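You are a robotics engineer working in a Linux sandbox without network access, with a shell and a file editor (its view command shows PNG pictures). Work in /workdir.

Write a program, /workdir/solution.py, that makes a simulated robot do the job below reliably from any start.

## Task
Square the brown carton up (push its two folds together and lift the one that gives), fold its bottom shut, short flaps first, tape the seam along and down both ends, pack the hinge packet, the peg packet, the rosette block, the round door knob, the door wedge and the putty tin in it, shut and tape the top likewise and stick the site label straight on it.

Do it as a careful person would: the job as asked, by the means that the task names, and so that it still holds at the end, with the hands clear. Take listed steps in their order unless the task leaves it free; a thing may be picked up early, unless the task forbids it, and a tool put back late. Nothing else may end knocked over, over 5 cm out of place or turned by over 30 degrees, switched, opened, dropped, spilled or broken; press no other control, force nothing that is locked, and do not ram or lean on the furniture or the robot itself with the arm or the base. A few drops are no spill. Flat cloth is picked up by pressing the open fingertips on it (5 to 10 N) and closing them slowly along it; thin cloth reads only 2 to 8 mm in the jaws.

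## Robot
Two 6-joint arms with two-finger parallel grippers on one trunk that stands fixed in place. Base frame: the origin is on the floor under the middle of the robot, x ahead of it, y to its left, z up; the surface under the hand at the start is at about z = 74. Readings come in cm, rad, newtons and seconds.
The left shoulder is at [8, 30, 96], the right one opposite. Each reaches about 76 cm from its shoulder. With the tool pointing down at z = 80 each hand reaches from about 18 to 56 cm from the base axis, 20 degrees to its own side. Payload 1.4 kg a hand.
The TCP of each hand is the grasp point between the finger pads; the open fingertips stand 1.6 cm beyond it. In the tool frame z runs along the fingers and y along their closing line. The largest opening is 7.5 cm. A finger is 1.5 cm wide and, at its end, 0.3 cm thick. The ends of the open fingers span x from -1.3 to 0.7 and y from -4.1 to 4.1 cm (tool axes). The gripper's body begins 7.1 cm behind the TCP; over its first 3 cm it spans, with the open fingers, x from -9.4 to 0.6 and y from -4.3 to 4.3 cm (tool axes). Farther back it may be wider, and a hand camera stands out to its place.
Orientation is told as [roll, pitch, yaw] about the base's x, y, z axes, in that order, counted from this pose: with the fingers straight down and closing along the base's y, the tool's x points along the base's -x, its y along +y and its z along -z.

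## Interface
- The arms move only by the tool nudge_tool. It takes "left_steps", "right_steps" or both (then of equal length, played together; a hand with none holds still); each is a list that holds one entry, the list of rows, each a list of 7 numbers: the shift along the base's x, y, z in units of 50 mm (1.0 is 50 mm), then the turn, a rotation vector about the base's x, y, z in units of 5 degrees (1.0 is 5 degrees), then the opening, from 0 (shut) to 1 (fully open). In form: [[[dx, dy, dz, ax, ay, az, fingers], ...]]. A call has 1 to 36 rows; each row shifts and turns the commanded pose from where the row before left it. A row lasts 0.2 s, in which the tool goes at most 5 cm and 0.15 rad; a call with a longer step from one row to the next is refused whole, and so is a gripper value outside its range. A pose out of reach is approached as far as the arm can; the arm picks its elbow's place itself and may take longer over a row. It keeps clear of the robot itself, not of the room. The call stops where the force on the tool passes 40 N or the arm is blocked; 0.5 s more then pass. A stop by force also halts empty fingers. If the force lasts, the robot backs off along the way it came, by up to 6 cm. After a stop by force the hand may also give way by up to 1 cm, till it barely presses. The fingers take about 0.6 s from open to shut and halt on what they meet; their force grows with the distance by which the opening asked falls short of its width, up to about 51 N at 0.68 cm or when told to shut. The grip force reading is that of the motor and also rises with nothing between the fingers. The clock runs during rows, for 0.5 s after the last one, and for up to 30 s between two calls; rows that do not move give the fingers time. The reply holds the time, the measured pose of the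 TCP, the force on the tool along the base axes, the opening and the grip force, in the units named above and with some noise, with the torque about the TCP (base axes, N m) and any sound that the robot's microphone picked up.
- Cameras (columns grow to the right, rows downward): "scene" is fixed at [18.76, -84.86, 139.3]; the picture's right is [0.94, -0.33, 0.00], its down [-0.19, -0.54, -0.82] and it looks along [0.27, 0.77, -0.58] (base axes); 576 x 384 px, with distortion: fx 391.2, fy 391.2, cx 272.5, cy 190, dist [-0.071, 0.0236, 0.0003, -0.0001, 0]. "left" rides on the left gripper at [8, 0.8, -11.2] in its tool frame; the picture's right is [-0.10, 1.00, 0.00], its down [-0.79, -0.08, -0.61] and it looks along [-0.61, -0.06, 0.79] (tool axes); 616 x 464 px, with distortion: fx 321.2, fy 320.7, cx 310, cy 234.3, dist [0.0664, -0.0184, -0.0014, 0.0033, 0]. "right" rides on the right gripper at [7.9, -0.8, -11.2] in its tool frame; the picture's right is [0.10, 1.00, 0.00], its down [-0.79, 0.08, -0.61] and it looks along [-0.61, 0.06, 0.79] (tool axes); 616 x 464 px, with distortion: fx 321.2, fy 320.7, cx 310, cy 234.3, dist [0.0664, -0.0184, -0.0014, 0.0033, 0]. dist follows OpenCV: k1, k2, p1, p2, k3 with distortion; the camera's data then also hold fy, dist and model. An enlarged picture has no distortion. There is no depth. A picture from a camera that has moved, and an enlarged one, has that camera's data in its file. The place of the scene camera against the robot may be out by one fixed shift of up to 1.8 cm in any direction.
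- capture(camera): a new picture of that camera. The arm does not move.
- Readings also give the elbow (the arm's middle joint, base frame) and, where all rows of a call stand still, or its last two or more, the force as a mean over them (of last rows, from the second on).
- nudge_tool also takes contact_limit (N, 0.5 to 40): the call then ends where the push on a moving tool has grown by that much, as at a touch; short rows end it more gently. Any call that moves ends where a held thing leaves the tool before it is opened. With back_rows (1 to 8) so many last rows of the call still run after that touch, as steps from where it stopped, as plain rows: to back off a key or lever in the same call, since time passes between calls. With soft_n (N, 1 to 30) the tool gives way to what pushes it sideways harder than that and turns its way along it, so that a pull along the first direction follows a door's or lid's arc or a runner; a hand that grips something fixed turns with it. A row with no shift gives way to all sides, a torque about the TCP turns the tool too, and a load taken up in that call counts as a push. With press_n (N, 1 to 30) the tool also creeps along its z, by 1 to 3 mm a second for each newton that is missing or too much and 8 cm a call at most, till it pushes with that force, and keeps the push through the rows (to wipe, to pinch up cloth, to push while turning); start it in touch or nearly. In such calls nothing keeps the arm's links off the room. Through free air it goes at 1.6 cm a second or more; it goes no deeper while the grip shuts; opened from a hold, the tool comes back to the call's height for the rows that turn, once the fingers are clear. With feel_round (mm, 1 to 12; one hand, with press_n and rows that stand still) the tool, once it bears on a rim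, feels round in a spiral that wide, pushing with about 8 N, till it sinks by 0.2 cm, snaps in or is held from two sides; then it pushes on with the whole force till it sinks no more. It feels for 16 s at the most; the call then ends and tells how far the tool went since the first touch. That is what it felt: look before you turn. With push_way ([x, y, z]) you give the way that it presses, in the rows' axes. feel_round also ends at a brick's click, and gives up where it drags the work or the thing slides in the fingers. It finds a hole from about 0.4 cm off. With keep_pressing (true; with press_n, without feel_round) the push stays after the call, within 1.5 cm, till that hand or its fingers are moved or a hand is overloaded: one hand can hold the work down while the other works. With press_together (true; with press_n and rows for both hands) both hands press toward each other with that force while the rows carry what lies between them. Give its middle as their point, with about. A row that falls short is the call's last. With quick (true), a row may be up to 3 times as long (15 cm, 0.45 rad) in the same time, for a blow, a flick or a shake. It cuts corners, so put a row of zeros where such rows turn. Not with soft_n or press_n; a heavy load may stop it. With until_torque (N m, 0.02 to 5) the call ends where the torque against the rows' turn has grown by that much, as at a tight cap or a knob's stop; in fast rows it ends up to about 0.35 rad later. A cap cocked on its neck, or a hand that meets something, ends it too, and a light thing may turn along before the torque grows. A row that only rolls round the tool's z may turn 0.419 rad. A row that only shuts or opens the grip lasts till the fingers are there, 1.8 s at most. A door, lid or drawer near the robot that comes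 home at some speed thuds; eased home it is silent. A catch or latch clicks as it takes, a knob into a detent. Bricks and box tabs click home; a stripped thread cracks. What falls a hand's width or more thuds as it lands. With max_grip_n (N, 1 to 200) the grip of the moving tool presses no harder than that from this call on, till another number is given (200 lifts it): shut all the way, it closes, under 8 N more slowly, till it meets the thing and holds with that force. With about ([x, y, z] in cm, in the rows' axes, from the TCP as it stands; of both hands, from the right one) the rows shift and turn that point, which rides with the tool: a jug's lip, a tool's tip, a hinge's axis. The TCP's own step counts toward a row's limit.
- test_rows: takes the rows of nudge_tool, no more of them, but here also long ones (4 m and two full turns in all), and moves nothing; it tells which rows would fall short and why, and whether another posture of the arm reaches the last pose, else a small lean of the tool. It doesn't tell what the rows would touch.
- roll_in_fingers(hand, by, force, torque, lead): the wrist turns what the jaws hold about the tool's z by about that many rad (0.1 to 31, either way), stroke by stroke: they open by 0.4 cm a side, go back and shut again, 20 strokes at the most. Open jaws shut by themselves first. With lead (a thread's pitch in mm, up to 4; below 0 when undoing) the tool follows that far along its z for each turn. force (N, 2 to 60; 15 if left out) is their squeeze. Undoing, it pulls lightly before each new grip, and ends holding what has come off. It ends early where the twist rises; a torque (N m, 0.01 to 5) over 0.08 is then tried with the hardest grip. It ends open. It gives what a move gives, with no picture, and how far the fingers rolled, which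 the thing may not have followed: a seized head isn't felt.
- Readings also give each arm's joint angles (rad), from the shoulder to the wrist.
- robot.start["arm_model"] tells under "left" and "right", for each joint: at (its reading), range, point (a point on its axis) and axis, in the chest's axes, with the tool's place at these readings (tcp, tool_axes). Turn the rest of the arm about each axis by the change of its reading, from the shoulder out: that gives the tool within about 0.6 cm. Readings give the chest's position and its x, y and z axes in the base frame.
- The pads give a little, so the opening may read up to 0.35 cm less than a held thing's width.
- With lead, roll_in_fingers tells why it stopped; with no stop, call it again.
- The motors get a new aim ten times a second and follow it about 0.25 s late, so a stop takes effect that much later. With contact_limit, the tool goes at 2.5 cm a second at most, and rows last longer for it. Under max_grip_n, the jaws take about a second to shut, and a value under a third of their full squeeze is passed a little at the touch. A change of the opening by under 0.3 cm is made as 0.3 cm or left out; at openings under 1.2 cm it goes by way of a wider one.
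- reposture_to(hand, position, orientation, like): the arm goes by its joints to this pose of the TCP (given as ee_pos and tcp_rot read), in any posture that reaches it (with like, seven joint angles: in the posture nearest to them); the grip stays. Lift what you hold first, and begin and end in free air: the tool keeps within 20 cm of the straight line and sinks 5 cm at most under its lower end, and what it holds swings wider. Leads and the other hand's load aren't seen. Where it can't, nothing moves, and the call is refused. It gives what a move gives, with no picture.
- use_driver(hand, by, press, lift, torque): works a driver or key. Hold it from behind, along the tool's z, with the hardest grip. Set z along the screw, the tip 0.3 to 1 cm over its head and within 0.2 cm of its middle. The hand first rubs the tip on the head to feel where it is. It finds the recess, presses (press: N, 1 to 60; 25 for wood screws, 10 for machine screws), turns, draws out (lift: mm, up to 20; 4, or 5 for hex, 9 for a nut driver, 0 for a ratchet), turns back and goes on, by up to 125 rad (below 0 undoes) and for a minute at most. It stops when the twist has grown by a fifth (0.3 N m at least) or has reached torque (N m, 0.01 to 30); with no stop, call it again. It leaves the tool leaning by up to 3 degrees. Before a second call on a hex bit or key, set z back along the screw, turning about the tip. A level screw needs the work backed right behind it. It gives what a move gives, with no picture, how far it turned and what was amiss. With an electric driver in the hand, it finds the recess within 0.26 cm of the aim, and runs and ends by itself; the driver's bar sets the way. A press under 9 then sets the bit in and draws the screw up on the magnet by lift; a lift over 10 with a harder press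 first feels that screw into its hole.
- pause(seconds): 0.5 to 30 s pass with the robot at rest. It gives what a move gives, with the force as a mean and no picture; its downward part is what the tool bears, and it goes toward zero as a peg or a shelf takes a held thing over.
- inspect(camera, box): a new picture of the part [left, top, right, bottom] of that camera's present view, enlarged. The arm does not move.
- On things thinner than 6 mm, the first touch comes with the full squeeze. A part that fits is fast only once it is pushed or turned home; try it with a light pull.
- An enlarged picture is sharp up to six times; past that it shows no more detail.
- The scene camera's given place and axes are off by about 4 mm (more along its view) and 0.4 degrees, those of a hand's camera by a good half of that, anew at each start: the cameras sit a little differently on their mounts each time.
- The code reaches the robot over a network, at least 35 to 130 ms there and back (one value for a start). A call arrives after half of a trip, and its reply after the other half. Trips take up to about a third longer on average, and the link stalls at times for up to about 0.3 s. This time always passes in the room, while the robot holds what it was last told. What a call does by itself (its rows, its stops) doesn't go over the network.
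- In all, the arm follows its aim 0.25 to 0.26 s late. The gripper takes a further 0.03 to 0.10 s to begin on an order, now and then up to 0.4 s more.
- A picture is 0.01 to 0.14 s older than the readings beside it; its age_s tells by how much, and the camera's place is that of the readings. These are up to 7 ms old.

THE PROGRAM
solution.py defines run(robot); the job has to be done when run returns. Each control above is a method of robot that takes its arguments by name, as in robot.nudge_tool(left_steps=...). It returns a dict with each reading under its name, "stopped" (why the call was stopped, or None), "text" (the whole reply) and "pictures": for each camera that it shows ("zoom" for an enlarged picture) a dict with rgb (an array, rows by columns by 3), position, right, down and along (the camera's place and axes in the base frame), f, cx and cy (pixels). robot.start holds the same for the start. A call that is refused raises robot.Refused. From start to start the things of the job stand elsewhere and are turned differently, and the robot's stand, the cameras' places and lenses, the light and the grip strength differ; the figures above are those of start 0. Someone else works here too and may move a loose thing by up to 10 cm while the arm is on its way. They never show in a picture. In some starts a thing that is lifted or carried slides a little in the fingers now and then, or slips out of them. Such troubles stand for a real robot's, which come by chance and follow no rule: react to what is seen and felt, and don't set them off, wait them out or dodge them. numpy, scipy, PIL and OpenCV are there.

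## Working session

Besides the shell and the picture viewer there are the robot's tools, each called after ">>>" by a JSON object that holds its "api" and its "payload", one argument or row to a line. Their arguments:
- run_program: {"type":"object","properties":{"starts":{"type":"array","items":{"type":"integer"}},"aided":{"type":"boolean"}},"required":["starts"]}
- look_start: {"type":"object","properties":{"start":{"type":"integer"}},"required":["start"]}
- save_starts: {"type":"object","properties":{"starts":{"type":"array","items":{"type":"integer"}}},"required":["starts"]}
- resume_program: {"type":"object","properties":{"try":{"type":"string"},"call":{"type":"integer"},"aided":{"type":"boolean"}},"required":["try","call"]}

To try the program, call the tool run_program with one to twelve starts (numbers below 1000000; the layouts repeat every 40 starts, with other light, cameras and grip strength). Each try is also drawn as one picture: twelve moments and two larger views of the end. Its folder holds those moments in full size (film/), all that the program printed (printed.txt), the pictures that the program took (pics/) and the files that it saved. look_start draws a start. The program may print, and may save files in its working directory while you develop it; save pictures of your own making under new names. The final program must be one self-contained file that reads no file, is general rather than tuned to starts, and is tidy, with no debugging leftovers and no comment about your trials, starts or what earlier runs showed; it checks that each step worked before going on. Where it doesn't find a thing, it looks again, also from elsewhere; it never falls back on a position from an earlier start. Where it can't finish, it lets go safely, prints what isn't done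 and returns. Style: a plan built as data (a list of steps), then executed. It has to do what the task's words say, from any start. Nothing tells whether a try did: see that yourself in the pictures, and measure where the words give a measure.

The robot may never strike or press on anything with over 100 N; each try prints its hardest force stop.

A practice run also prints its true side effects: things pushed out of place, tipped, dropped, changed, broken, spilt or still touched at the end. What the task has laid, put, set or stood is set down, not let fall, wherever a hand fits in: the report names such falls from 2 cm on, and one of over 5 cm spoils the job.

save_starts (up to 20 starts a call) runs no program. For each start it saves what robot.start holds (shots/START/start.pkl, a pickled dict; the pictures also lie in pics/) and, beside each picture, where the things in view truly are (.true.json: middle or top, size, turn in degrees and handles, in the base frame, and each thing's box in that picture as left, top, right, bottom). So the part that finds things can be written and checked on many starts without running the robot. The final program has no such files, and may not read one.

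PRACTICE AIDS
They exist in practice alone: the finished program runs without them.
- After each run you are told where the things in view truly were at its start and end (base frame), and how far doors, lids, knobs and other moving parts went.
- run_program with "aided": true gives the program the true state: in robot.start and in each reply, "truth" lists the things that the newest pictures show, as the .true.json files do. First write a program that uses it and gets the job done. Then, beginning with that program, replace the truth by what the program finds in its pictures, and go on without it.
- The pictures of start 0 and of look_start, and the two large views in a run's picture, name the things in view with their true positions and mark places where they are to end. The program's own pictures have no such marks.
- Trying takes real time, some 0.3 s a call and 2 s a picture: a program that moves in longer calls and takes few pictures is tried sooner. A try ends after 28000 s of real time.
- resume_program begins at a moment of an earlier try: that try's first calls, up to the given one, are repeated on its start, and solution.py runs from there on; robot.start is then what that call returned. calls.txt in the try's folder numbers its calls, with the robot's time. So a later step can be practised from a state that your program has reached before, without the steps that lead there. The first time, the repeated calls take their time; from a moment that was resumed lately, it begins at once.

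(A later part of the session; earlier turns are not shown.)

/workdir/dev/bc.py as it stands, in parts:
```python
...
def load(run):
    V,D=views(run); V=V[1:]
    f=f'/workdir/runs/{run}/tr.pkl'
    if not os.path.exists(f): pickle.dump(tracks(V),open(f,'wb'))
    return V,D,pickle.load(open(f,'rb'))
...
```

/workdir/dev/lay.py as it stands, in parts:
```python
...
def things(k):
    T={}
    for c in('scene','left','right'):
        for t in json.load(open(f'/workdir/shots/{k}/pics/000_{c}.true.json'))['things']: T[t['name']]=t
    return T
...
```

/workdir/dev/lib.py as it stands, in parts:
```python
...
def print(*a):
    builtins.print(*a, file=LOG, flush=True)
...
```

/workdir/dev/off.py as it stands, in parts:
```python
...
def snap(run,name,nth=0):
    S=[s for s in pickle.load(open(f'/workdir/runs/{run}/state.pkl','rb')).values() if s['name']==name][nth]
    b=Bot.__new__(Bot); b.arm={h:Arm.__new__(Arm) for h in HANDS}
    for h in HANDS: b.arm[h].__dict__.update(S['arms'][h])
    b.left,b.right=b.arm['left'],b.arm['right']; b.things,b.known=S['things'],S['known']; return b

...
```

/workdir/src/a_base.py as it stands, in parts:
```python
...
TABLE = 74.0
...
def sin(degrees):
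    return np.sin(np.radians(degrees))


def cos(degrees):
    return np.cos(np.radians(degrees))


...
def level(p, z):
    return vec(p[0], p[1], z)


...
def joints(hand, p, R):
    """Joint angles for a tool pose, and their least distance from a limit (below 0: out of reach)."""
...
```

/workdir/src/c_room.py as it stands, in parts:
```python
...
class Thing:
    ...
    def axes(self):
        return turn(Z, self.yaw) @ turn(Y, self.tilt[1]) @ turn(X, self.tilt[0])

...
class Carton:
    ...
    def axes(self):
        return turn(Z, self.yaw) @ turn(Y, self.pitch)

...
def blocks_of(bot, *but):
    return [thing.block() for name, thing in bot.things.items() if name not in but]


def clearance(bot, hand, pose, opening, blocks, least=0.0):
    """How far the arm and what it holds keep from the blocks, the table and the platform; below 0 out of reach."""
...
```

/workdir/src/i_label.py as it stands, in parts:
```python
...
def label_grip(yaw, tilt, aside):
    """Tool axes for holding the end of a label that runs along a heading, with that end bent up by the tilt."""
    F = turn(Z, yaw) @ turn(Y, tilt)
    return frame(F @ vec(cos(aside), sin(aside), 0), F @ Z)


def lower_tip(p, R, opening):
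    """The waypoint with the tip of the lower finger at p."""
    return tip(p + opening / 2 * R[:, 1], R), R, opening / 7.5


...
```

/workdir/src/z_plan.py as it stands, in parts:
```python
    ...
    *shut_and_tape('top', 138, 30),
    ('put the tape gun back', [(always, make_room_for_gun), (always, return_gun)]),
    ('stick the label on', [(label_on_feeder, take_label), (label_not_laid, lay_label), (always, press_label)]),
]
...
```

```bash
cd /workdir; cat src/a_base.py
```

```text
"""Makes up a flat carton, packs it, tapes it shut and labels it, with two arms.

Lengths are in cm, angles in degrees (joint angles in rad), forces in N; all in the base frame.
"""
import re
from contextlib import suppress
from functools import cache, cached_property

import cv2
import numpy as np
from scipy.sparse import coo_matrix
from scipy.sparse.csgraph import connected_components
from scipy.spatial.distance import cdist
from scipy.spatial.transform import Rotation

TABLE = 74.0
HANDS = ('left', 'right')
SIDE = {'left': 1.0, 'right': -1.0}
X, Y, Z = np.eye(3)
NONE = np.zeros(3)
DOWN = np.diag([-1.0, 1.0, -1.0])


class Trouble(Exception):
    """A step did not give what it should."""


class Doubt(Trouble):
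    """A result does not look right, but the rest of the job can go on."""


class Shifted(Trouble):
    """A thing does not lie as the plan for it had assumed; nothing has been touched yet."""


def require(condition, message, kind=Trouble):
    if not condition:
        raise kind(message)


# ---------------------------------------------------------------- geometry

def vec(*values):
    return np.array(values, float)


def norm(v):
    return np.linalg.norm(v, axis=-1)


def unit(v):
    return np.asarray(v, float) / norm(v)


def sin(degrees):
    return np.sin(np.radians(degrees))


def cos(degrees):
    return np.cos(np.radians(degrees))


def wrap(degrees, period=360):
    return (degrees + period / 2) % period - period / 2


def heading(v):
    return np.degrees(np.arctan2(v[1], v[0]))


def level(p, z):
    return vec(p[0], p[1], z)


def spin(v):
    """Rotation matrix of a rotation vector."""
    return cv2.Rodrigues(np.asarray(v, float))[0]


def rotvec(R):
    return Rotation.from_matrix(R).as_rotvec()


def turn(axis, degrees):
    return spin(unit(axis) * np.radians(degrees))


def rpy(roll=0.0, pitch=0.0, yaw=0.0):
    """Tool axes, counted from fingers down; a negative pitch points them ahead."""
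    return turn(Z, yaw) @ turn(Y, pitch) @ turn(X, roll) @ DOWN


def frame(z, y):
    x = unit(np.cross(y, z))
    return np.column_stack([x, np.cross(unit(z), x), unit(z)])


def tip(p, R):
    """The TCP for fingertips at p."""
    return p - 1.6 * R[:, 2]


# ---------------------------------------------------------------- the arms

LIMITS = np.array([[-2.58, 3.01], [-1.53, 2.05], [0.04, 3.05], [-1.53, 1.53], [0.04, 3.10], [-2.05, 2.05]])
STIFFNESS = vec(80, 80, 80, 11, 10, 10)
SLACK = vec(0.007, 0.020, 0.017, 0.017, 0.013, 0.013)
WRIST = vec(4.4, 0, 16.63)
FULL_GRIP, GENTLE_GRIP = 200, 30


def chain(hand, q):
    """Tool position and axes, and each joint's point and axis, at the joint angles q."""
    s = SIDE[hand]
    axes = [-s * Z, Y, Y, Y, s * X, s * Z]
    links = [vec(6, 30 * s, 96), 2 * X, 26.4 * Z, vec(24.5, 0, 6.0), -7.4 * Z, NONE]
    p, R, points, ways = NONE, np.eye(3), [], []
    for link, axis, angle in zip(links, axes, q - vec(0, 0, 1, 1, 1, 0) * np.pi / 2):
        p = p + R @ link
        points.append(p)
        ways.append(R @ axis)
        R = R @ spin(axis * angle)
    R = R @ DOWN
    return p + R @ WRIST, R, np.array(points), np.array(ways)


def joints(hand, p, R):
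    """Joint angles for a tool pose, and their least distance from a limit (below 0: out of reach)."""
    s = SIDE[hand]
    w = p - R @ WRIST - vec(6, 30 * s, 96)
    azimuth = np.arctan2(w[1], w[0])
    L = spin(-azimuth * Z) @ R
    side = np.arcsin(np.clip(L[1, 2], -1, 1))
    pitch = (np.arctan2(-L[2, 2], L[0, 2]) + 2.0) % (2 * np.pi) - 2.0
    M = (spin((pitch - np.pi / 2) * Y) @ spin(side * X)).T @ L @ DOWN
    r, h = np.hypot(w[0], w[1]) - 2 - 7.4 * np.cos(pitch), w[2] + 7.4 * np.sin(pitch)
    d, upper, lower = np.hypot(r, h), 26.4, np.hypot(24.5, 6.0)
    bend = np.arccos(np.clip((d * d - upper ** 2 - lower ** 2) / (2 * upper * lower), -1, 1))
    shoulder = np.arctan2(r, h) - np.arctan2(lower * np.sin(bend), upper + lower * np.cos(bend))
    elbow = bend + np.arctan2(6.0, 24.5)
    q = vec(-s * azimuth, shoulder, elbow, pitch - shoulder - elbow + np.pi / 2, np.pi / 2 + s * side,
            s * np.arctan2(M[1, 0], M[0, 0]))
    return q, min(np.min(q - LIMITS[:, 0]), np.min(LIMITS[:, 1] - q), (upper + lower - d) / 5)


def read_pose(reading, hand):
    return np.array(reading[hand + '_ee_pos']), rpy(*np.degrees(reading[hand + '_tcp_rot']))


class Arm:
    """One arm: where it is meant to be, and the command that brings its soft joints there."""

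    def __init__(self, hand, reading):
        self.hand = hand
        self.offset, self.mount, self.table = np.zeros(6), np.zeros(6), None
        self.grip = min(1.0, reading[hand + '_opening'] / 7.5)
        self.read(reading)
        self.sent, self.astray, self.squeeze = self.read_at, False, FULL_GRIP
        self.restart()
        self.hold(None)

    def hold(self, name, spheres=(), load=(0.0, NONE), point=1.2 * Z):
        """Notes what the hand holds: the spheres that fill it, its weight and middle, and its work point, in tool axes."""
        self.holds, self.width, self.load, self.point = name, self.opening, load, point
        self.held = np.reshape(spheres, (-1, 4))

    def has_lost(self, text):
        return self.holds and (f'({self.hand} hand): the held thing left' in text or self.opening < self.width / 2 - 0.05)

    def read(self, reading):
        self.read_at = read_pose(reading, self.hand)
        self.opening = reading[self.hand + '_opening']

    def restart(self):
        self.aim, self.way, self.bias, self.push = self.pose(), np.zeros(6), np.zeros(6), NONE

    def angles(self):
        return joints(self.hand, *self.read_at)[0] + self.offset

    def pose(self):
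        return chain(self.hand, self.angles())[:2]

    def tips(self):
        p, R = self.pose()
        return p + 1.6 * R[:, 2]

    def idle(self):
        """The opening for a way through free air."""
        return 0 if self.holds else 1

    def levers(self, q, point):
        p, R, points, axes = chain(self.hand, q)
        return np.cross(axes, p + R @ point - points) / 100

    def felt(self):
        """The hand's push on its work, from how far the joints trail their command."""
        q = self.angles()
        lag = joints(self.hand, *self.sent)[0] + self.offset - q - SLACK * self.way
        torque = STIFFNESS * lag - self.levers(q, self.load[1])[:, 2] * self.load[0]
        weight = 1 / (STIFFNESS * SLACK + 0.2)
        return np.linalg.lstsq(self.levers(q, self.point) * weight[:, None], torque * weight, rcond=None)[0]

    def command(self, q, push):
        """The pose to ask for; where a joint meets its limit, the others keep the work point in place."""
        torque = self.levers(q, self.point) @ push + self.levers(q, self.load[1])[:, 2] * self.load[0]
        wish = q - self.offset + SLACK * self.way + self.bias + torque / STIFFNESS
        held = np.clip(wish, LIMITS[:, 0], LIMITS[:, 1])
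        if np.any(held != wish):
            levers = self.levers(q, self.point).T
            held[:3] += np.linalg.lstsq(levers[:, :3], levers @ (wish - held), rcond=0.08)[0]
        return chain(self.hand, held)[:2]


def swing(hand, start, end, lift=0.0):
    """Waypoints from one pose to another, evenly through the joints."""
    q0, q1 = joints(hand, *start)[0], joints(hand, *end)[0]
    count = int(np.abs(q1 - q0).max() / 0.12) + 1
    way = []
    for share in np.arange(1, count + 1) / count:
        p, R = chain(hand, q0 + (q1 - q0) * share)[:2]
        way.append((p + Z * lift * np.sin(np.pi * share), R))
    return way


def finely(poses, stages):
    """The stages, with as many between them as keep every row within the robot's longest step."""
    fine = []
    for stage in stages:
        steps = [(p - p0, rotvec(R @ R0.T)) for (p0, R0, *_), (p, R, _) in zip(poses, stage)]
        count = max(int(max(norm(shift) / 4.9, norm(angle) / 0.147)) + 1 for shift, angle in steps)
        fine += [[(p - shift * rest, spin(-angle * rest) @ R, opening) for (p, R, opening), (shift, angle) in zip(stage, steps)]
                 for rest in np.arange(count)[::-1] / count]
        poses = stage
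    return fine


def rows_of(start, goals):
    return [np.r_[(p - p0) / 5, np.degrees(rotvec(R @ R0.T)) / 5, opening].tolist()
            for (p0, R0, *_), (p, R, opening) in zip([start, *goals], goals)]


class Bot:
    """The robot, with its readings and pictures put right by what the survey has found."""

    def __init__(self, robot):
        self.robot = robot
        self.arm = {h: Arm(h, robot.start) for h in HANDS}
        self.left, self.right = self.arm['left'], self.arm['right']
        self.heard, self.at_rest = '', False
        self.known = {}
        self.things = {}
        self.lost = {}
        self.misgrips = []

    def take(self, reply):
        for arm in self.arm.values():
            arm.read(reply)
        self.heard += ''.join(re.findall(r'heard:(.*\w)', reply['text']))
        self.at_rest = False
        return reply

    def wait(self, seconds):
        self.take(self.robot.pause(seconds=seconds))
        self.at_rest = seconds >= 2

    def limit_grip(self, hand, newtons):
        arm = self.arm[hand]
        if arm.squeeze != newtons:
            self.take(self.robot.nudge_tool(**{hand + '_steps': [[[0.0] * 6 + [arm.grip]]]}, max_grip_n=newtons))
            arm.squeeze = newtons

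    def send(self, goals):
        """Plays (position, axes, opening) goals for each hand.

        Any stop sets the commands of both hands to their readings. After a harmless one they are taken up again.
        """
        hands, todo, mishaps = list(goals), list(zip(*goals.values())), 0
        while todo:
            arms = [self.arm[h] for h in hands]
            todo = finely([arm.sent for arm in arms], todo)
            size = int(np.ceil(len(todo) / np.ceil(len(todo) / 36)))
            rows = {arm.hand + '_steps': [rows_of(arm.sent, part)] for arm, part in zip(arms, zip(*todo[:size]))}
            reply = self.take(self.robot.nudge_tool(**rows))
            stop, short = reply['stopped'] or '', 'out of reach' in reply['text']
            cut = re.search(r'row (\d+)', stop or reply['text']) if stop or short else None
            size = min(size, int(cut[1])) if cut else size
            for arm, (p, R, opening) in zip(arms, todo[size - 1]):
                arm.sent, arm.grip = (p, R), opening
                if f'{arm.hand} hand out of reach' in reply['text']:
                    arm.sent, arm.astray = arm.command(arm.angles(), arm.push), True
            if stop:
                still = [arm for arm in self.arm.values() if arm not in arms]
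                hands += [arm.hand for arm in still]
                todo = [(*stage, *((*arm.sent, arm.grip) for arm in still)) for stage in todo]
                for arm in self.arm.values():
                    arm.sent = arm.read_at
            emptied = [arm for arm in self.arm.values() if arm.has_lost(reply['text'])]
            mishaps += 3 if stop else bool(cut)
            if emptied or mishaps > 8 or stop and not re.search('left the tool|was blocked;', stop):
                for h in hands:
                    self.arm[h].restart()
                for arm in emptied:
                    self.lose(arm)
                raise Trouble('a move was stopped')
            todo = todo[size - bool(stop):]
            if len(todo) == 1 and '(right hand): the arm was blocked' in stop and self.right.load[0]:
                last = dict(zip(hands, todo[0]))
                self.set_command(self.right, *last['right'][:2])
                hands, todo = ['left'], [(last['left'],)]

    def set_command(self, arm, p, R):
        """Commands a pose near the present one outright, also where a load makes the arm trail it by far."""
        with suppress(self.robot.Refused):
            angles = Rotation.from_matrix(R @ DOWN).as_euler('xyz')
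            self.take(self.robot.reposture_to(hand=arm.hand, position=p.tolist(), orientation=angles.tolist()))
            arm.sent, arm.astray = (p, R), False

    def lose(self, arm):
        """Notes where a thing has slipped out of a hand."""
        name, (p, R) = arm.holds, arm.pose()
        self.lost[name] = p + R @ arm.load[1]
        arm.hold(None)
        raise Trouble(f'the {name} has slipped from the fingers')

    def move(self, left=None, right=None, step=3.0, turn_step=0.11, rest=0, settle=0):
        """Straight legs through waypoints (position, axes, opening, push); None keeps a value."""
        ways = {h: way for h, way in zip(HANDS, (left, right)) if way is not None}
        goals = {h: [] for h in ways}
        now = {h: (*self.arm[h].aim, self.arm[h].grip, self.arm[h].push) for h in ways}
        q = {h: joints(h, *self.arm[h].aim)[0] for h in ways}
        for k in range(max(len(way) for way in ways.values())):
            given = {h: (*(way[k] if k < len(way) else ()), *[None] * 4) for h, way in ways.items()}
            to = {h: [old if new is None else new for old, new in zip(now[h], given[h])] for h in ways}
            legs = {h: (to[h][0] - now[h][0], rotvec(to[h][1] @ now[h][1].T), to[h][3] - now[h][3]) for h in ways}
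            count = max(int(max(norm(shift) / step, norm(angle) / turn_step, norm(push) / 2.5) - 1e-6) + 1
                        for shift, angle, push in legs.values())
            for h, (shift, angle, push) in legs.items():
                arm = self.arm[h]
                for share in np.arange(1, count + 1) / count:
                    ahead = self.solve(h, now[h][0] + shift * share, spin(angle * share) @ now[h][1], to[h][2])
                    arm.way = np.clip(arm.way + (ahead - q[h]) / 0.002, -1, 1)
                    q[h] = ahead
                    goals[h].append((*arm.command(ahead, now[h][3] + push * share), to[h][2]))
            now = to
        for h in ways:
            goals[h] += goals[h][-1:] * rest
            self.arm[h].aim, self.arm[h].push = tuple(now[h][:2]), now[h][3]
        self.send(goals)
        for _ in range(settle):
            self.settle(ways)

    def regain(self):
        """In free air: gives a hand whose command is no longer known exactly a new one."""
        for arm in self.arm.values():
            if (arm.astray or norm(arm.pose()[0] - arm.aim[0]) > 3) and not norm(arm.push):
                self.set_command(arm, *arm.sent)

    def solve(self, hand, p, R, opening):
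        q, margin = joints(hand, p, R)
        require(margin > -0.2, f'the {hand} hand cannot reach {np.round(p)}')
        return q

    def settle(self, hands):
        """Takes out what friction has left between the aim and the readings."""
        goals = {}
        for h in hands:
            arm = self.arm[h]
            p, R = arm.pose()
            if norm(p - arm.aim[0]) > 0.12 or norm(rotvec(R @ arm.aim[1].T)) > 0.02:
                q = joints(h, *arm.aim)[0]
                gap = np.clip(q - arm.angles(), -0.05, 0.05)
                off = np.abs(gap) > 0.0015
                arm.bias = arm.bias + off * gap * np.where(gap * arm.way > 0, 0.9, 0.4)
                arm.way = np.where(off, np.sign(gap), arm.way)
                goals[h] = [(*arm.command(q, arm.push), arm.grip)] * 2
        if goals:
            self.send(goals)

    def feel_down(self, *hands):
        """Lowers hands that are nearly in touch till they bear lightly on what lies under them."""
        for _ in range(3):
            aims = {h: level(self.arm[h].aim[0], min(self.arm[h].aim[0][2], self.arm[h].pose()[0][2])) for h in hands}
            self.move(**{h: [(p, None, None, -3 * Z)] for h, p in aims.items()}, step=0.4, rest=1)

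    def go(self, hand, *way, **options):
        self.move(**{hand: way}, **options)

    def both(self, way_of, **options):
        self.move(*(way_of(h) for h in HANDS), **options)

    def look(self, hand):
        """A picture from a hand at rest; after a move, its camera comes to rest later than its readings do."""
        if not self.at_rest:
            self.wait(2)
        return View(hand, self.robot.capture(camera=hand)['pictures'][hand], self.arm)
```

```bash
cd /workdir; cat > tmp/q.py <<'E'
import sys; sys.path.insert(0,'dev')
from off import *
def go(run):
    b=snap(run,'return_gun') if 0 else snap(run,'take_label')
    feeder=b.things['feeder']
    def stages(tilt, aside,depth=0.8):
        ahead, R = feeder.axes[:, 0], label_grip(feeder.yaw, tilt, aside)
        end = level(feeder.centre - 6.7 * ahead, TABLE + 7.5)
        below = (1.5 * sin(tilt) + depth * cos(tilt)) * Z
        offsets = -1.5 * ahead - below, 1.5 * cos(tilt) * ahead - below, 1.5 * ahead + 0.2 * Z
        return [lower_tip(end + offset, R, (2.1 + depth) / cos(tilt)) for offset in offsets]
    def merit(grip):
        return min(2.0, *(clearance(b, 'right', (p, R), 7.5 * opening, blocks_of(b, 'feeder')) for p, R, opening in stages(*grip)))
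    g=max([(tilt, aside) for tilt in range(25, 70, 5) for aside in (0, 15)], key=merit)
    p,R,o=stages(*g)[0]
    q,m=joints('right',p,R)
    L=[l for l in open(f'runs/{run}/log.txt') if '<before>' in l][0]
    print(run,g,round(merit(g),1),'tips',(p+1.6*R[:,2]).round(1),'got',L.split('tips')[1][:22],'q',q.round(2),round(m,2),'off',b.right.offset.round(3))
import glob
for r in ['129_start241','129_start245','129_start248','129_start250','129_start252','129_start254','129_start265','123_start169','123_start170','123_start172','123_start173','123_start174','123_start180','123_start184','123_start186']:
    try: go(r)
    except Exception as e: print(r,repr(e))
E
timeout 300 python3 tmp/q.py; head -c 1500 runs/129_start241/lag.txt; tail -5 runs/129_start241/lag.txt
```

```text
129_start241 (25, 0) 1.7 tips [ 46.8 -45.5  81.6] got  [ 47.4 -45.8  83.2] o q [-0.54  0.62  2.61 -1.22  1.38  1.48] 0.31 off [ 0.01  0.01 -0.01 -0.04 -0.01  0.01]
129_start245 (30, 15) 0.8 tips [ 33.6 -32.   81.5] got  [ 33.8 -32.2  81.4] o q [-0.66  0.46  3.05 -1.22  0.82  1.18] 0.0 off [-0.05  0.01  0.    0.04 -0.04  0.  ]
129_start248 (25, 0) 1.7 tips [ 39.5 -50.4  81.6] got  [ 39.4 -50.3  81.7] o q [-0.99  0.6   2.37 -0.6   0.63  0.87] 0.59 off [-0.    0.01  0.    0.04  0.04 -0.04]
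129_start250 (25, 0) 1.7 tips [ 45.9 -42.6  81.6] got  [ 46.4 -42.9  82.1] o q [-0.62  0.61  2.56 -1.08  1.02  1.28] 0.45 off [ 0.01  0.   -0.01  0.    0.05 -0.02]
129_start252 (25, 0) 1.7 tips [ 39.6 -48.7  81.6] got  [ 40.  -49.1  82. ] o q [-0.91  0.57  2.63 -1.04  0.87  1.16] 0.42 off [-0.04  0.02 -0.01  0.06  0.02 -0.02]
129_start254 (30, 15) 0.7 tips [ 22.7 -49.   81.5] got  [ 23.  -48.8  81.3] o q [-1.46  0.66  2.1   0.85  0.57 -0.4 ] 0.53 off [-0.03  0.01  0.01  0.01 -0.05  0.04]
129_start265 (25, 0) 1.7 tips [ 30.1 -49.8  81.6] got  [ 30.7 -51.   82.3] o q [-1.22  0.51  2.88 -1.14  0.75  1.05] 0.17 off [-0.02  0.01  0.    0.   -0.01  0.03]
123_start169 (25, 0) 1.7 tips [ 55.4 -31.7  81.6] got  [ 55.1 -31.7  81.4] o q [-0.14  0.68  2.4  -1.07  1.54  1.55] 0.46 off [ 0.01  0.01 -0.01  0.06  0.03 -0.04]
123_start170 (25, 0) 1.7 tips [ 45.8 -42.8  81.6] got  [ 46.1 -43.   82. ] o q [-0.63  0.61  2.56 -1.08  1.01  1.27] 0.45 off [ 0.01  0.    0.   -0.    0.05 -0.01]
123_start172 (25, 0) 1.7 tips [ 39.4 -48.7  81.6] got  [ 39.8 -49.   81.9] o q [-0.91  0.57  2.64 -1.05  0.87  1.16] 0.41 off [-0.04  0.03 -0.01  0.06  0.02 -0.02]
123_start173 (25, 0) 1.7 tips [ 38.1 -50.8  81.6] got  [ 38.7 -51.2  82.3] o q [-0.91  0.58  2.74 -1.25  1.07  1.31] 0.28 off [ 0.01 -0.    0.01  0.02 -0.01  0.  ]
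123_start174 (30, 15) 0.7 tips [ 22.6 -48.9  81.5] got  [ 22.9 -48.6  81.3] o q [-1.46  0.66  2.1   0.86  0.57 -0.4 ] 0.53 off [-0.03  0.02  0.    0.01 -0.04  0.04]
123_start180 (30, 15) 0.7 tips [ 29.  -40.4  81.5] got  [ 29.3 -40.3  81.4] o q [-1.08  0.57  2.26  0.62  0.53 -0.2 ] 0.49 off [ 0.01  0.01 -0.01 -0.01  0.   -0.04]
123_start184 (45, 15) -0.8 tips [ 31.  -31.9  81.3] got  [ 32.  -32.6  82.2] o q [-0.64 -0.02  3.02 -0.47  0.99  1.17] 0.03 off [-0.03  0.01  0.01  0.07  0.02 -0.07]
123_start186 (40, 15) -0.2 tips [ 28.5 -36.2  81.4] got  [ 28.6 -36.   80.8] o q [-0.99  0.07  2.97 -0.37  0.77  0.83] 0.08 off [-0.02  0.01  0.    0.06  0.02  0.02]
58 t=136.3 park_gun right dp=4.6 dR=7.9 [ 0.1 -3.1 -1.9 -2.9 -0.2 -0.1] [ -1.  12. 118.   8.  91.  -2.] [-1.1, -1.0, -6.1] 
59 t=140.3 park_gun right dp=1.9 dR=6.1 [-0.1 -0.1 -0.2 -1.9 -5.5 -0.7] [-65.  35.  88.  57.  51. -89.] [0.0, -0.2, -3.9] 
74 t=166.4 bring_carton right dp=2.6 dR=2.1 [-0.4  2.   1.8 -1.8  0.4 -0.6] [ 8. 61. 70. 39. 91. -1.] [-1.1, 0.4, 6.3] 
75 t=167.3 bring_carton right dp=2.7 dR=2.1 [-0.4  2.1  1.8 -1.9  0.4 -0.6] [ 8. 61. 70. 39. 91. -1.] [-1.7, 0.2, 6.3] 
98 t=203.2 square_up left dp=2.5 dR=2.9 [-0.1  1.2  2.3 -1.3 -2.   1.4] [ 56.  43. 113.   6. 114. -36.] [-1.9, -1.5, 7.1] 
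100 t=209.2 square_up right dp=2.8 dR=3.0 [ 1.8 -1.7 -0.4  1.6 -2.5  2. ] [ 5. 37. 86. 41. 60. 11.] [-0.2, -4.4, -0.9] 
136 t=292.3 fold_short_flaps left dp=3.0 dR=7.4 [-1.1  1.9 -0.7  3.5  5.5 -0. ] [ 28.  36.  79.  61.  82. -59.] [-4.0, -1.7, 0.1] 
136 t=292.3 fold_short_flaps right dp=2.2 dR=6.2 [-0.4  1.9 -0.8  3.   4.3  0.7] [ 25.  36.  80.  64.  80. -63.] [-5.8, 1.3, 0.4] 
137 t=295.9 fold_short_flaps left dp=2.8 dR=6.7 [-1.1  1.7 -0.5  3.1  4.9  0. ] [ 28.  36.  79.  61.  82. -59.] [-4.0, -2.8, -0.3] 
147 t=314.3 fold_long_flaps right dp=3.7 dR=6.5 [-0.4  0.4  3.1  3.  -0.6  0. ] [  4.   9. 126.   3.  34. -84.] [4.1, 2.0, 5.7] 
148 t=315.5 fold_long_flaps left dp=4.9 dR=6.9 [-1.4  4.3 -1.7 -2.6  5.2 -5.2] [ 13.  57.  59.  82.  17. -53.] [-6.3, -1.6, 8.0] 
149 t=316.9 fold_long_flaps right dp=9.5 dR=15.6 [ 0.7  5.1  5.1  7.  -0.1 -2.2] [  5.  13. 142. -20.  35. -85.] [3.7772 t=1551.8 lay_label left dp=2.5 dR=3.1 [ 0.7 -2.2 -1.   0.1  0.8  0.2] [ 45.  42.  67.  48.  74. -38.] [-0.2, 0.8, -1.5] 
773 t=1553.8 lay_label left dp=6.0 dR=8.3 [0.5 4.3 3.4 0.2 2.1 0.2] [ 45.  49.  74.  46.  76. -38.] [1.4, 0.5, 14.8] 
820 t=1636.7 press_label left dp=8.6 dR=8.9 [  2.9  -1.4 -11.7   3.6   0.9   2.8] [ 53.  27.  91.  36.  77. -29.] [1.0, -0.1, -0.4] 
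823 t=1650.3 press_label left dp=7.1 dR=6.2 [ -7.1 -13.9   9.1   0.8  -2.7  -7.5] [ 42.  12. 112.  32.  73. -40.] [0.5, -0.4, 1.4] 
824 t=1656.9 press_label left dp=6.3 dR=8.7 [ -3.7 -10.6   1.5   1.6  -1.6  -4. ] [ 42.  12. 112.  32.  73. -40.] [-0.8, -1.7, 0.6] 
```

```bash
cd /workdir; cat src/c_room.py; cat src/y_mend.py
```

```text
# ---------------------------------------------------------------- the things and the room between them

LONG, SHORT, WALL, FLAP, CARD = 12.0, 8.5, 5.05, 8.4, 0.35
ITEMS = {'hinge packet': (8.0, 4.8, 2.8), 'peg packet': (7.5, 4.5, 3.4), 'rosette block': (5.6, 5.6, 2.4),
         'round door knob': (4.8, 4.8, 3.9), 'door wedge': (8.4, 3.6, 3.0), 'putty tin': (5.4, 5.4, 3.4)}
TURNS = {'hinge packet': 180, 'peg packet': 180, 'rosette block': 90, 'round door knob': 0, 'door wedge': 360, 'putty tin': 0}
SIZES = {**ITEMS, 'gun': (30.7, 12.5, 5.8), 'feeder': (15.2, 12.0, 7.5)}


def prism(corners, foot, top, paint):
    """The faces and edges of an upright prism; `top` may give each corner a height of its own."""
    low, high = (np.column_stack([corners, np.broadcast_to(z, len(corners))]) for z in (foot, top))
    n, after = len(corners), np.roll(np.arange(len(corners)), -1)
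    faces = [*np.stack([low, low[after], high[after], high], 1)]
    faces += [end[[i, i + 1, n - 2 - i, n - 1 - i]] for end in (low, high) for i in range(n // 2 - 1)]
    edges = [np.stack(ends, 1) for ends in [(low, low[after]), (high, high[after])] + [(low, high)] * (n == 4)]
    return np.array(faces), np.vstack(edges), [paint] * len(faces)


def slab(x0, x1, width, foot, top, paint, y=0.0):
    return prism([(x, y + s * width / 2) for x, s in ((x0, -1), (x0, 1), (x1, 1), (x1, -1))], foot, top, paint)


def drum(radius, foot, top, paint, x=0.0, y=0.0):
    return prism([(x + radius * cos(a), y + radius * sin(a)) for a in range(0, 360, 30)], foot, top, paint)


SHAPES = {
    'hinge packet': [slab(-4, 4, 4.8, 0, 2.8, 'blue')],
    'peg packet': [slab(-3.75, 3.75, 4.5, 0, 3.4, 'green')],
    'rosette block': [slab(-2.8, 2.8, 5.6, 0, 2.0, 'mahogany')],
    'round door knob': [drum(2.2, 0, 0.4, 'black'), drum(2.42, 2.4, 3.2, 'black')],
    'door wedge': [slab(-4.2, 4.2, 3.6, 0, [3.4, 3.4, 0.3, 0.3], 'pine')],
    'putty tin': [drum(2.74, 0, 3.4, 'red')],
    'gun': [slab(-15.35, -3, 3.0, 1.7, 4.1, 'blue', -1.7), drum(5.5, 0.5, 5.3, 'orange', 3.4, 0.8),
            drum(3.7, 5.3, 5.4, 'blue', 3.4, 0.8), drum(1.2, 0.4, 5.4, None, 14.15, -5.05)],
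    'feeder': [slab(-3.5, 7.35, 11.9, 0, 7.2, None), slab(-6.7, 4.7, 7.6, 7.5, 7.51, 'white')],
}


class Thing:
    """A block of the given size, by default upright on the table. A tilt rolls and pitches it about its middle."""

    def __init__(self, size, place, yaw=0.0, foot=TABLE, name=None, tilt=(0, 0)):
        self.size, self.yaw, self.name, self.tilt = np.array(size, float), yaw, name, np.array(tilt, float)
        self.centre = level(place, foot + size[2] / 2)

    @cached_property
    def axes(self):
        return turn(Z, self.yaw) @ turn(Y, self.tilt[1]) @ turn(X, self.tilt[0])

    @property
    def foot(self):
        return self.centre[2] - self.size[2] / 2

    @property
    def fallen(self):
        return self.tilt.any()

    def block(self):
        return self

    def distance(self, points):
        beyond = np.abs((points - self.centre) @ self.axes) - self.size / 2
        return norm(np.maximum(beyond, 0)) + np.minimum(beyond.max(-1), 0)

    def varied(self, change):
        """Shifted along x and y, turned and, with more figures, raised by so many millimetres and tilted."""
        x, y, yaw, up, *tilt = np.r_[change, NONE][:6]
        return Thing(self.size, self.centre + vec(x, y, 0), wrap(self.yaw + yaw), self.foot + up / 10, self.name, self.tilt + tilt)

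    def resting(self):
        """Raised or lowered till it lies on the table."""
        return self.varied([0, 0, 0, 10 * (TABLE - (self.shape()[0][..., 2].min() if self.fallen else self.foot))])

    def shape(self):
        faces, edges, paints = (np.concatenate(part) for part in zip(*SHAPES[self.name]))
        origin = self.centre - self.axes[:, 2] * self.size[2] / 2
        return origin + faces @ self.axes.T, origin + edges @ self.axes.T, paints


class Carton:
    """The carton as twelve panels. Its own x runs along the short walls, y along the long ones, z to the upper end.

    A pitch of -90 lays that end toward the robot; a skew of -90 folds the walls flat.
    Flap angles (0 open, 90 shut) are those of the left, right, near and far flap.
    """

    def __init__(self, place, yaw, pitch=0.0, skew=0.0, upper=(0, 0, 0, 0), lower=(0, 0, 0, 0)):
        self.place, self.yaw, self.pitch, self.skew = level(place, TABLE), yaw, pitch, skew
        self.upper, self.lower = np.array(upper, float), np.array(lower, float)

    def but(self, **changes):
        return Carton(**{**vars(self), **changes})

    @property
    def axes(self):
        return turn(Z, self.yaw) @ turn(Y, self.pitch)

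    @property
    def centre(self):
        return self.place + Z * (CARD / 2 - (self.own_panels() @ self.axes[2]).min())

    def own_panels(self):
        short = vec(cos(self.skew), sin(self.skew), 0)
        walls = [(s * LONG * Y, short, SHORT, s * np.cross(short, Z), WALL - 0.2) for s in (1, -1)]
        walls += [(s * SHORT * short, Y, LONG, -s * X, WALL + 0.15) for s in (-1, 1)]
        walls = [(mid - inward * CARD / 2, along, half, inward, hinge) for mid, along, half, inward, hinge in walls]
        panels = [[mid + along * half * i + Z * hinge * j for i, j in ((-1, -1), (1, -1), (1, 1), (-1, 1))]
                  for mid, along, half, _, hinge in walls]
        for end, angles in ((Z, self.upper), (-Z, self.lower)):
            for (mid, along, half, inward, hinge), angle in zip(walls, angles):
                flap = FLAP * (end * cos(angle) + inward * sin(angle))
                panels.append([mid + end * hinge + along * (half - 0.3) * i + flap * j
                               for i, j in ((-1, 0), (1, 0), (1, 1), (-1, 1))])
        return np.array(panels)

    def panels(self):
        return self.centre + self.own_panels() @ self.axes.T

    def varied(self, change):
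        return self.but(place=self.place + vec(*change[:2], 0), yaw=self.yaw + change[2],
                        skew=max(-88.0, self.skew + change[3]), upper=np.minimum(self.upper + change[4:8], [170, 170, 91, 91]))

    def shape(self):
        panels = self.panels()
        normals = np.cross(panels[:, 1] - panels[:, 0], panels[:, 3] - panels[:, 0])[:, None]
        faces = np.vstack([panels + side * normals / norm(normals)[..., None] for side in (CARD / 2, -CARD / 2)])
        return faces, np.stack([faces, np.roll(faces, -1, 1)], 2).reshape(-1, 2, 3), np.array(['card'] * 24)

    def block(self):
        corners = (self.panels().reshape(-1, 3) - self.place) @ turn(Z, self.yaw)
        low, high = corners.min(0) - CARD / 2, corners.max(0) + CARD / 2
        return Thing(high - low, self.place + turn(Z, self.yaw) @ (low + high) / 2, self.yaw)


PLATFORM = Thing((29, 91, 10.2), (2.5, 0), foot=76)
TABLE_TOP = Thing((200, 200, 4), (50, 0), foot=TABLE - 4)
FINGER = np.array([(0.4, -1.3), (-0.4, -1.3), (0.3, 0), (-1.5, 0), (0.1, 1.3), (-2.6, 1.3), (-0.2, 2.6), (-3.9, 2.6),
                   (-0.4, 4.2), (-3, 4.2), (-5.7, 4.2), (-8.3, 5.2)])
PALM = np.array([(x, y, -7, 1.8) for x in (-1, -4.4, -7.8) for y in (-2.7, 0, 2.7)]
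                + [(-4.4, 0, z, 3.1) for z in (-10.5, -13.5, -16.6)]
                + [(8, 0, -11.2, 1.8), (5, 0, -11, 0.8), (2, 0, -11, 0.8)])


def line(a, b, count):
    return np.linspace(a, b, count)


def balls(points, radius):
    return np.column_stack([points, np.broadcast_to(radius, len(points))])


def moved(spheres, p, R):
    return balls(p + spheres[:, :3] @ R.T, spheres[:, 3])


def body(hand, q, opening):
    """Spheres (centre and radius) that fill an arm with its hand."""
    p, R, points, axes = chain(hand, q)
    radius = 0.3 + 0.15 * (FINGER[:, 1] + 1.3)
    fingers = [np.column_stack([FINGER[:, 0], s * (opening / 2 + radius - 0.15), -FINGER[:, 1], radius]) for s in (1, -1)]
    motor = SIDE[hand] * axes[4] * 7.2
    return np.vstack([moved(np.vstack([*fingers, PALM]), p, R), balls(line(points[4], points[4] + motor, 3), 3.1),
                      balls(line(points[3], points[3] + motor, 2), 3.3), balls(line(points[3], points[2], 7), 4.3),
                      balls(line(points[2], points[1], 6), 5.0)])


def gap(a, b):
    return (cdist(a[:, :3], b[:, :3]) - a[:, 3:] - b[:, 3]).min()


def room(spheres, blocks):
    return min((block.distance(spheres[:, :3]) - spheres[:, 3]).min() for block in blocks)


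class Limb:
    """The other arm, as something to keep clear of."""

    def __init__(self, arm):
        self.spheres = np.vstack([body(arm.hand, joints(arm.hand, *arm.aim)[0], 7.5 * arm.grip), moved(arm.held, *arm.aim)])

    def distance(self, points):
        return (cdist(points, self.spheres[:, :3]) - self.spheres[:, 3]).min(1)


def blocks_of(bot, *but):
    return [thing.block() for name, thing in bot.things.items() if name not in but]


def clearance(bot, hand, pose, opening, blocks, least=0.0):
    """How far the arm and what it holds keep from the blocks, the table and the platform; below 0 out of reach."""
    q, margin = joints(hand, *pose)
    if margin < least:
        return 30 * margin - 5
    spheres = body(hand, q, opening)
    plain = room(spheres[:-3], [PLATFORM])
    spheres = np.vstack([spheres, moved(bot.arm[hand].held, *pose)])
    return min(plain, room(spheres, blocks or [PLATFORM]), (spheres[:, 2] - spheres[:, 3]).min() - TABLE + 1.5)


def ways_between(hand, start, end):
    """Ways from pose to pose: through the joints, then over rising heights, then by postures off to the side."""
    for height in (0, 86, 92, 98, 104, 110):
        rise, fall = ([(q, R) for q in line(p, level(p, max(p[2], height)), int(max(height - p[2], 0) / 3) + 1)]
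                      for p, R in (start, end))
        rise, fall = ([part[0]] + [pose for pose in part[1:] if joints(hand, *pose)[1] > 0] for part in (rise, fall))
        yield rise[1:] + swing(hand, rise[-1], fall[-1]) + fall[-2::-1]
    chance, ends = np.random.default_rng(0), np.array([joints(hand, *pose)[0] for pose in (start, end)])
    for spread in line(0.15, 0.5, 120):
        q = chance.dirichlet((1, 1)) @ ends + spread * chance.normal(size=6)
        by = chain(hand, np.clip(q, LIMITS[:, 0] + 0.1, LIMITS[:, 1] - 0.1))[:2]
        yield swing(hand, start, by) + swing(hand, by, end)


def route(bot, hand, end, opening, blocks):
    """The first way to a pose that keeps clear of all things; at its ends it may be as near as they are."""
    start = bot.arm[hand].aim
    width = 7.5 * max(opening, bot.arm[hand].grip)
    least = min(0.01, reach(hand, (start, end))) - 0.01
    ends = [(pose[0], clearance(bot, hand, pose, width, blocks, least)) for pose in (start, end)]
    best = (-np.inf, None)
    for way in ways_between(hand, start, end):
        spare = np.inf
        for pose in way:
            asked = min(2.5, *(free - 0.3 + 0.25 * norm(pose[0] - p) for p, free in ends))
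            spare = min(spare, clearance(bot, hand, pose, width, blocks, least) - asked)
            if spare < best[0]:
                break
        if spare > best[0] + 0.2 or spare >= 0:
            best = spare, way
        if spare >= 0:
            break
    require(best[0] > -3, f'no free way for the {hand} hand')
    return [(*pose, opening) for pose in best[1]]


def travel(bot, **goals):
    """Takes hands through free air to (position, axes, opening); one after the other where they would meet."""
    def least_gap(stages):
        at = {h: bot.arm[h].aim for h in HANDS}
        gaps = []
        for stage in stages:
            for k in range(max(map(len, stage.values()))):
                at.update({h: way[min(k, len(way) - 1)][:2] for h, way in stage.items()})
                gaps.append(gap(*(body(h, joints(h, *at[h])[0], 7.5) for h in HANDS)))
        return min(min(gaps), 3.0)

    for arm in [bot.arm[h] for h in HANDS if h not in goals and not norm(bot.arm[h].push) and not bot.arm[h].holds]:
        if any(room(body(h, joints(h, *goal[:2])[0], 7.5), [Limb(arm)]) < 2 for h, goal in goals.items()):
            goals[arm.hand] = *posture(arm.hand, ASIDE), 1
    blocks = blocks_of(bot) + [Limb(bot.arm[h]) for h in HANDS if h not in goals]
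    ways = {h: route(bot, h, goal[:2], goal[2], blocks) for h, goal in goals.items()}
    singly = [{h: way} for h, way in ways.items()]
    stages = max(([ways], singly, singly[::-1]), key=least_gap)
    if len(goals) == 2 and least_gap(stages) < 1:
        for hand, other, goal in (('right', bot.left, (*posture('right', ASIDE), goals['right'][2])),
                                  ('left', bot.right, goals['left']), ('right', bot.left, goals['right'])):
            bot.go(hand, *route(bot, hand, goal[:2], goal[2], blocks + [Limb(other)]), step=4.5, turn_step=0.14)
    else:
        for stage in stages:
            bot.move(**stage, step=4.5, turn_step=0.14)
    bot.regain()


def eyeing(target, bearing, slope, distance):
    """The tool pose whose camera sees a point beside the fingers, looking along a bearing and down a slope."""
    out = -turn(Z, bearing) @ X
    R = end_on(out, 90 - slope - 20)
    return target + distance * (out * cos(slope) + Z * sin(slope)) - R @ vec(8, 0, -11.2), R


def end_on(out, lean):
    """Tool axes for a hand that leans toward `out` and closes across it, with its camera on that side."""
    return frame(-Z * cos(lean) - out * sin(lean), np.cross(out, Z))


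def against(edge, way, R, depth):
    """The TCP at which shut fingers, pushing along `way` with their tips `depth` below a level edge, touch it."""
    h = np.linspace(-1.6, 4.6, 63)
    back = np.interp(h, [-1.6, 0, 2.5, 3.8, 4.6], [-0.6, -2, -4.5, -6.5, -9.4])
    rims = np.vstack([np.column_stack([x, s * (0.79 + 0.305 * h), -h]) for x in (back, 0.59 - 0.07 * h) for s in (1, -1)])
    rims = rims @ R.T
    height, along = rims[:, 2].min() + depth, np.cross(Z, way)
    return edge - Z * height - way * (rims[rims[:, 2] <= height] @ way).max() - along * (1.2 * R[:, 2] @ along)


# ---------------------------------------------------------------- putting things right after trouble

def withdraw(bot, arm):
    """Takes the push off a hand and draws it back along its fingers, then upward till it is clear of all things."""
    (p, R), opening = arm.aim, np.clip(arm.grip or arm.opening / 7.5 + 0.2, 0.25, 1) * (not arm.holds)
    way = [(p - 3 * R[:, 2] * (not arm.holds) + up * Z, R) for up in range(1, 25, 2)]
    way = [pose for pose in way if joints(arm.hand, *pose)[1] > -0.05]
    free = [clearance(bot, arm.hand, pose, 7.5 * opening, blocks_of(bot), -1) > 2 for pose in [(p, R), *way]]
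    bot.go(arm.hand, (None, None, opening, NONE), rest=2)
    if way and not free[0]:
        bot.go(arm.hand, *way[:(free + [True]).index(True)], step=1.5)


def let_go(bot, keep=None):
    """Sets down what the hands hold, but for one thing to keep, and takes them clear of the work."""
    bot.wait(1)
    for name, place in bot.lost.items():
        if name in SIZES:
            bot.things[name] = Thing((30, 30, 20) if name == 'gun' else (12, 12, 8), place, name=name)
    for arm in (bot.right, bot.left):
        if arm.holds in {'carton', 'label'} - {keep}:
            arm.hold(None)
        withdraw(bot, arm)
    if bot.right.holds == 'gun':
        lay_gun_by(bot)
    if bot.left.holds:
        set_down(bot, *bot.known['taken'])
    travel(bot, **{h: (*posture(h, REST), bot.arm[h].idle()) for h in HANDS})


def fell_in(bot, name):
    """Whether a thing has slipped out over the open carton and lies in it; then it counts as packed."""
    if name not in ITEMS or lying(bot) or not in_carton(bot, Thing(SIZES[name], bot.lost[name], name=name)):
        return False
    bot.known['packed'] = Thing(SIZES[name], bot.things.pop(name).centre, name=name)
    return True


def recover(bot):
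    """Frees the hands, then finds out how the carton stands and where anything that has slipped out lies."""
    let_go(bot, keep='label')
    for name in list(bot.lost):
        if name in SIZES:
            require(search(bot, name, HANDS, 40) or fell_in(bot, name), f'the {name} is not found')
        del bot.lost[name]
    if 'carton' in bot.things:
        box = bot.things['carton']
        if box.upper[2] > 60 and not bot.known['taped']:
            bot.things['carton'] = box.but(upper=(90, 90, 48, 48))
        find(bot, 'carton', 'skew')
```

```bash
cd /workdir; grep -a "take_label" runs/129_start241/lag.txt; python3 - <<'E'
import pickle
I=pickle.load(open('runs/129_start241/index.pkl','rb')); print(type(I), len(I)); 
k=list(I)[:3] if isinstance(I,dict) else None
print(k, str(I[k[0]] if k else I[0])[:300])
E
cat dev/x2.py; cat dev/b.sh; ls dev; sed -n 1,80p dev/truth.py | cut -c1-200 | head -50
```

```text
<class 'dict'> 57
[84.4, 146.7, 180.5] {'at': {'left': array([26.23, 40.52, 99.22]), 'right': array([ 24.54, -40.81,  99.  ])}}
def run(robot): dev_play(robot, PLAN)
#!/bin/bash
cd /workdir; cat src/*.py dev/aid.py dev/truth.py "$@" > solution.py; python3 -m py_compile solution.py
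aid.py
b.sh
ba.py
bb.py
bc.py
c.sh
c1.py
cal_test.py
col.py
d.sh
dry.py
dv.py
e1.py
e10.py
e11.py
e12.py
e13.py
e14.py
e2.py
e3.py
e4.py
e5.py
e6.py
e7.py
e8.py
e9.py
ed.py
end.py
fin.py
geo.py
inside.py
l.sh
last.sh
lay.py
lays.py
lib.py
mk.sh
off.py
p.sh
r.py
s.sh
s1.py
s2.py
s3.py
s3_old.py
sq.py
sq2.py
t.sh
t1.py
tn.py
truth.py
v.sh
x1.py
x10.py
x11.py
x12.py
x13.py
x14.py
x15.py
x16.py
x2.py
x3.py
x4.py
x5.py
x6.py
x7.py
x8.py
x9.py


# ================================================================ DEV: truth stand-ins
def true_carton(P, like):
    return true_carton_(P.fresh, like) or true_carton_(P.truth, like)
def true_carton_(T, like):
    """Carton from the truth, labelled like the expected one."""
    T = {tuple(n.split()[2:]): t for n, t in T.items() if n.startswith('brown carton') and 'inside' not in n}
    sk = [t['now'] if 'back' not in n else 180 - t['now'] for n, t in T.items() if n[-1:] == ('wall',)]
    skew = (np.mean(sk) if sk else like.skew + 90) - 90
    names = ('left', 'right', 'front', 'back')
    ang = lambda end: [T[(w, end, 'flap')]['now'] if (w, end, 'flap') in T else np.nan for w in names]
    c = Carton((0, 0), 0, 0, skew, np.nan_to_num(ang('bottom')), np.nan_to_num(ang('top')))
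    own = c.own_panels().mean(1)
    keys = [('left', 'wall'), ('right', 'wall'), (), ('back', 'wall')] + [(w, e, 'flap') for e in ('bottom', 'top') for w in names]
    use = [i for i, k in enumerate(keys) if k in T]
    if len(use) < 3: return None
    A, B = own[use], np.array([T[keys[i]]['centre'] for i in use])
    C = Rotation.align_vectors(B - B.mean(0), A - A.mean(0))[0].as_matrix(); m = B.mean(0) - C @ A.mean(0)
    best = None
    for F, order in ((np.eye(3), [0, 1, 2, 3]), (np.diag([-1., -1, 1]), [1, 0, 3, 2]), (np.diag([-1., 1, -1]), [0, 1, 3, 2]), (np.diag([1., -1, -1]), [1, 0, 2, 3])):
        fit = np.trace(like.axes.T @ C @ F)
        if best is None or fit > best[0]: best = (fit, F, order)
    _, F, order = best; C = C @ F; flip = F[2, 2] < 0
    up, lo = [np.array(ang(e))[order] for e in (('top', 'bottom') if flip else ('bottom', 'top'))]
    out = Carton(m, heading(C[:, 1]) - 90, like.pitch, -skew if flip else skew, np.where(np.isnan(up), like.upper, up), np.where(np.isnan(lo), like.lower, lo))
    out.yaw = wrap(out.yaw)
    return out, m[2] - out.centre[2], np.degrees(norm(rotvec(out.axes.T @ C)))
def tell(c, dz=0, tilt=0):
    return f'xy={c.place[:2].round(1)} yaw={c.yaw:.0f} skew={c.skew:.0f} up={c.upper.round().astype(int)} lo={c.lower.round().astype(int)}' + (f' DZ={dz:.1f} TILT={tilt:.0f}' if abs(dz) > .3 or tilt >
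def spy(bot, tag, hands=()):
    if DRY: return
    r = true_carton(bot.robot, bot.things['carton']) if bot.robot.truth else None
    note(f'   <{tag}> t={bot.robot.t:.0f}', tell(to_robot(bot, r[0]), *r[1:]) if r else '', 'op', bot.left.opening, bot.right.opening)
    if hands: show(bot, tag, hands)
ALIAS = {'gun': 'blue tape gun', 'feeder': 'site label'}
def true_thing(T, name):
    t = T.get(ALIAS.get(name, name))
    if not t: return None
    p = vec(*t['centre'])
    if name == 'feeder': return Thing(SIZES[name], p + turn(Z, t['yaw'] + 90) @ X, t['yaw'] + 90, name=name)
    return Thing(SIZES[name], p, t['yaw'], t['foot_top_z'][0], name=name)
def to_robot(bot, t):
    tf = bot.known.get('tf', NONE); F = turn(Z, tf[2])
    if isinstance(t, Carton): return t.but(place=F @ t.place + vec(*tf[:2], 0), yaw=t.yaw + tf[2])
    return Thing(t.size, F @ t.centre + vec(*tf[:2], 0), t.yaw + tf[2], t.foot, t.name)
def seen(bot, name, thing, merit, views=()):
    for v in views: v.expect, v.found, v.name = bot.things[name], thing, name
    s, P = '', bot.robot
    if name == 'carton':
```

```bash
cd /workdir; python3 - <<'E'
from PIL import Image
P='runs/129_start241/pics/'
W=Image.new('RGB',(1800,700))
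W.paste(Image.open(P+'790_scene.png').convert('RGB').crop((250,120,576,384)).resize((864,700),Image.LANCZOS),(0,0))
W.paste(Image.open(P+'791_zoom.png').convert('RGB').resize((930,700)),(870,0))
W.save('tmp/m.png')
E
```

```text
(no output)
```

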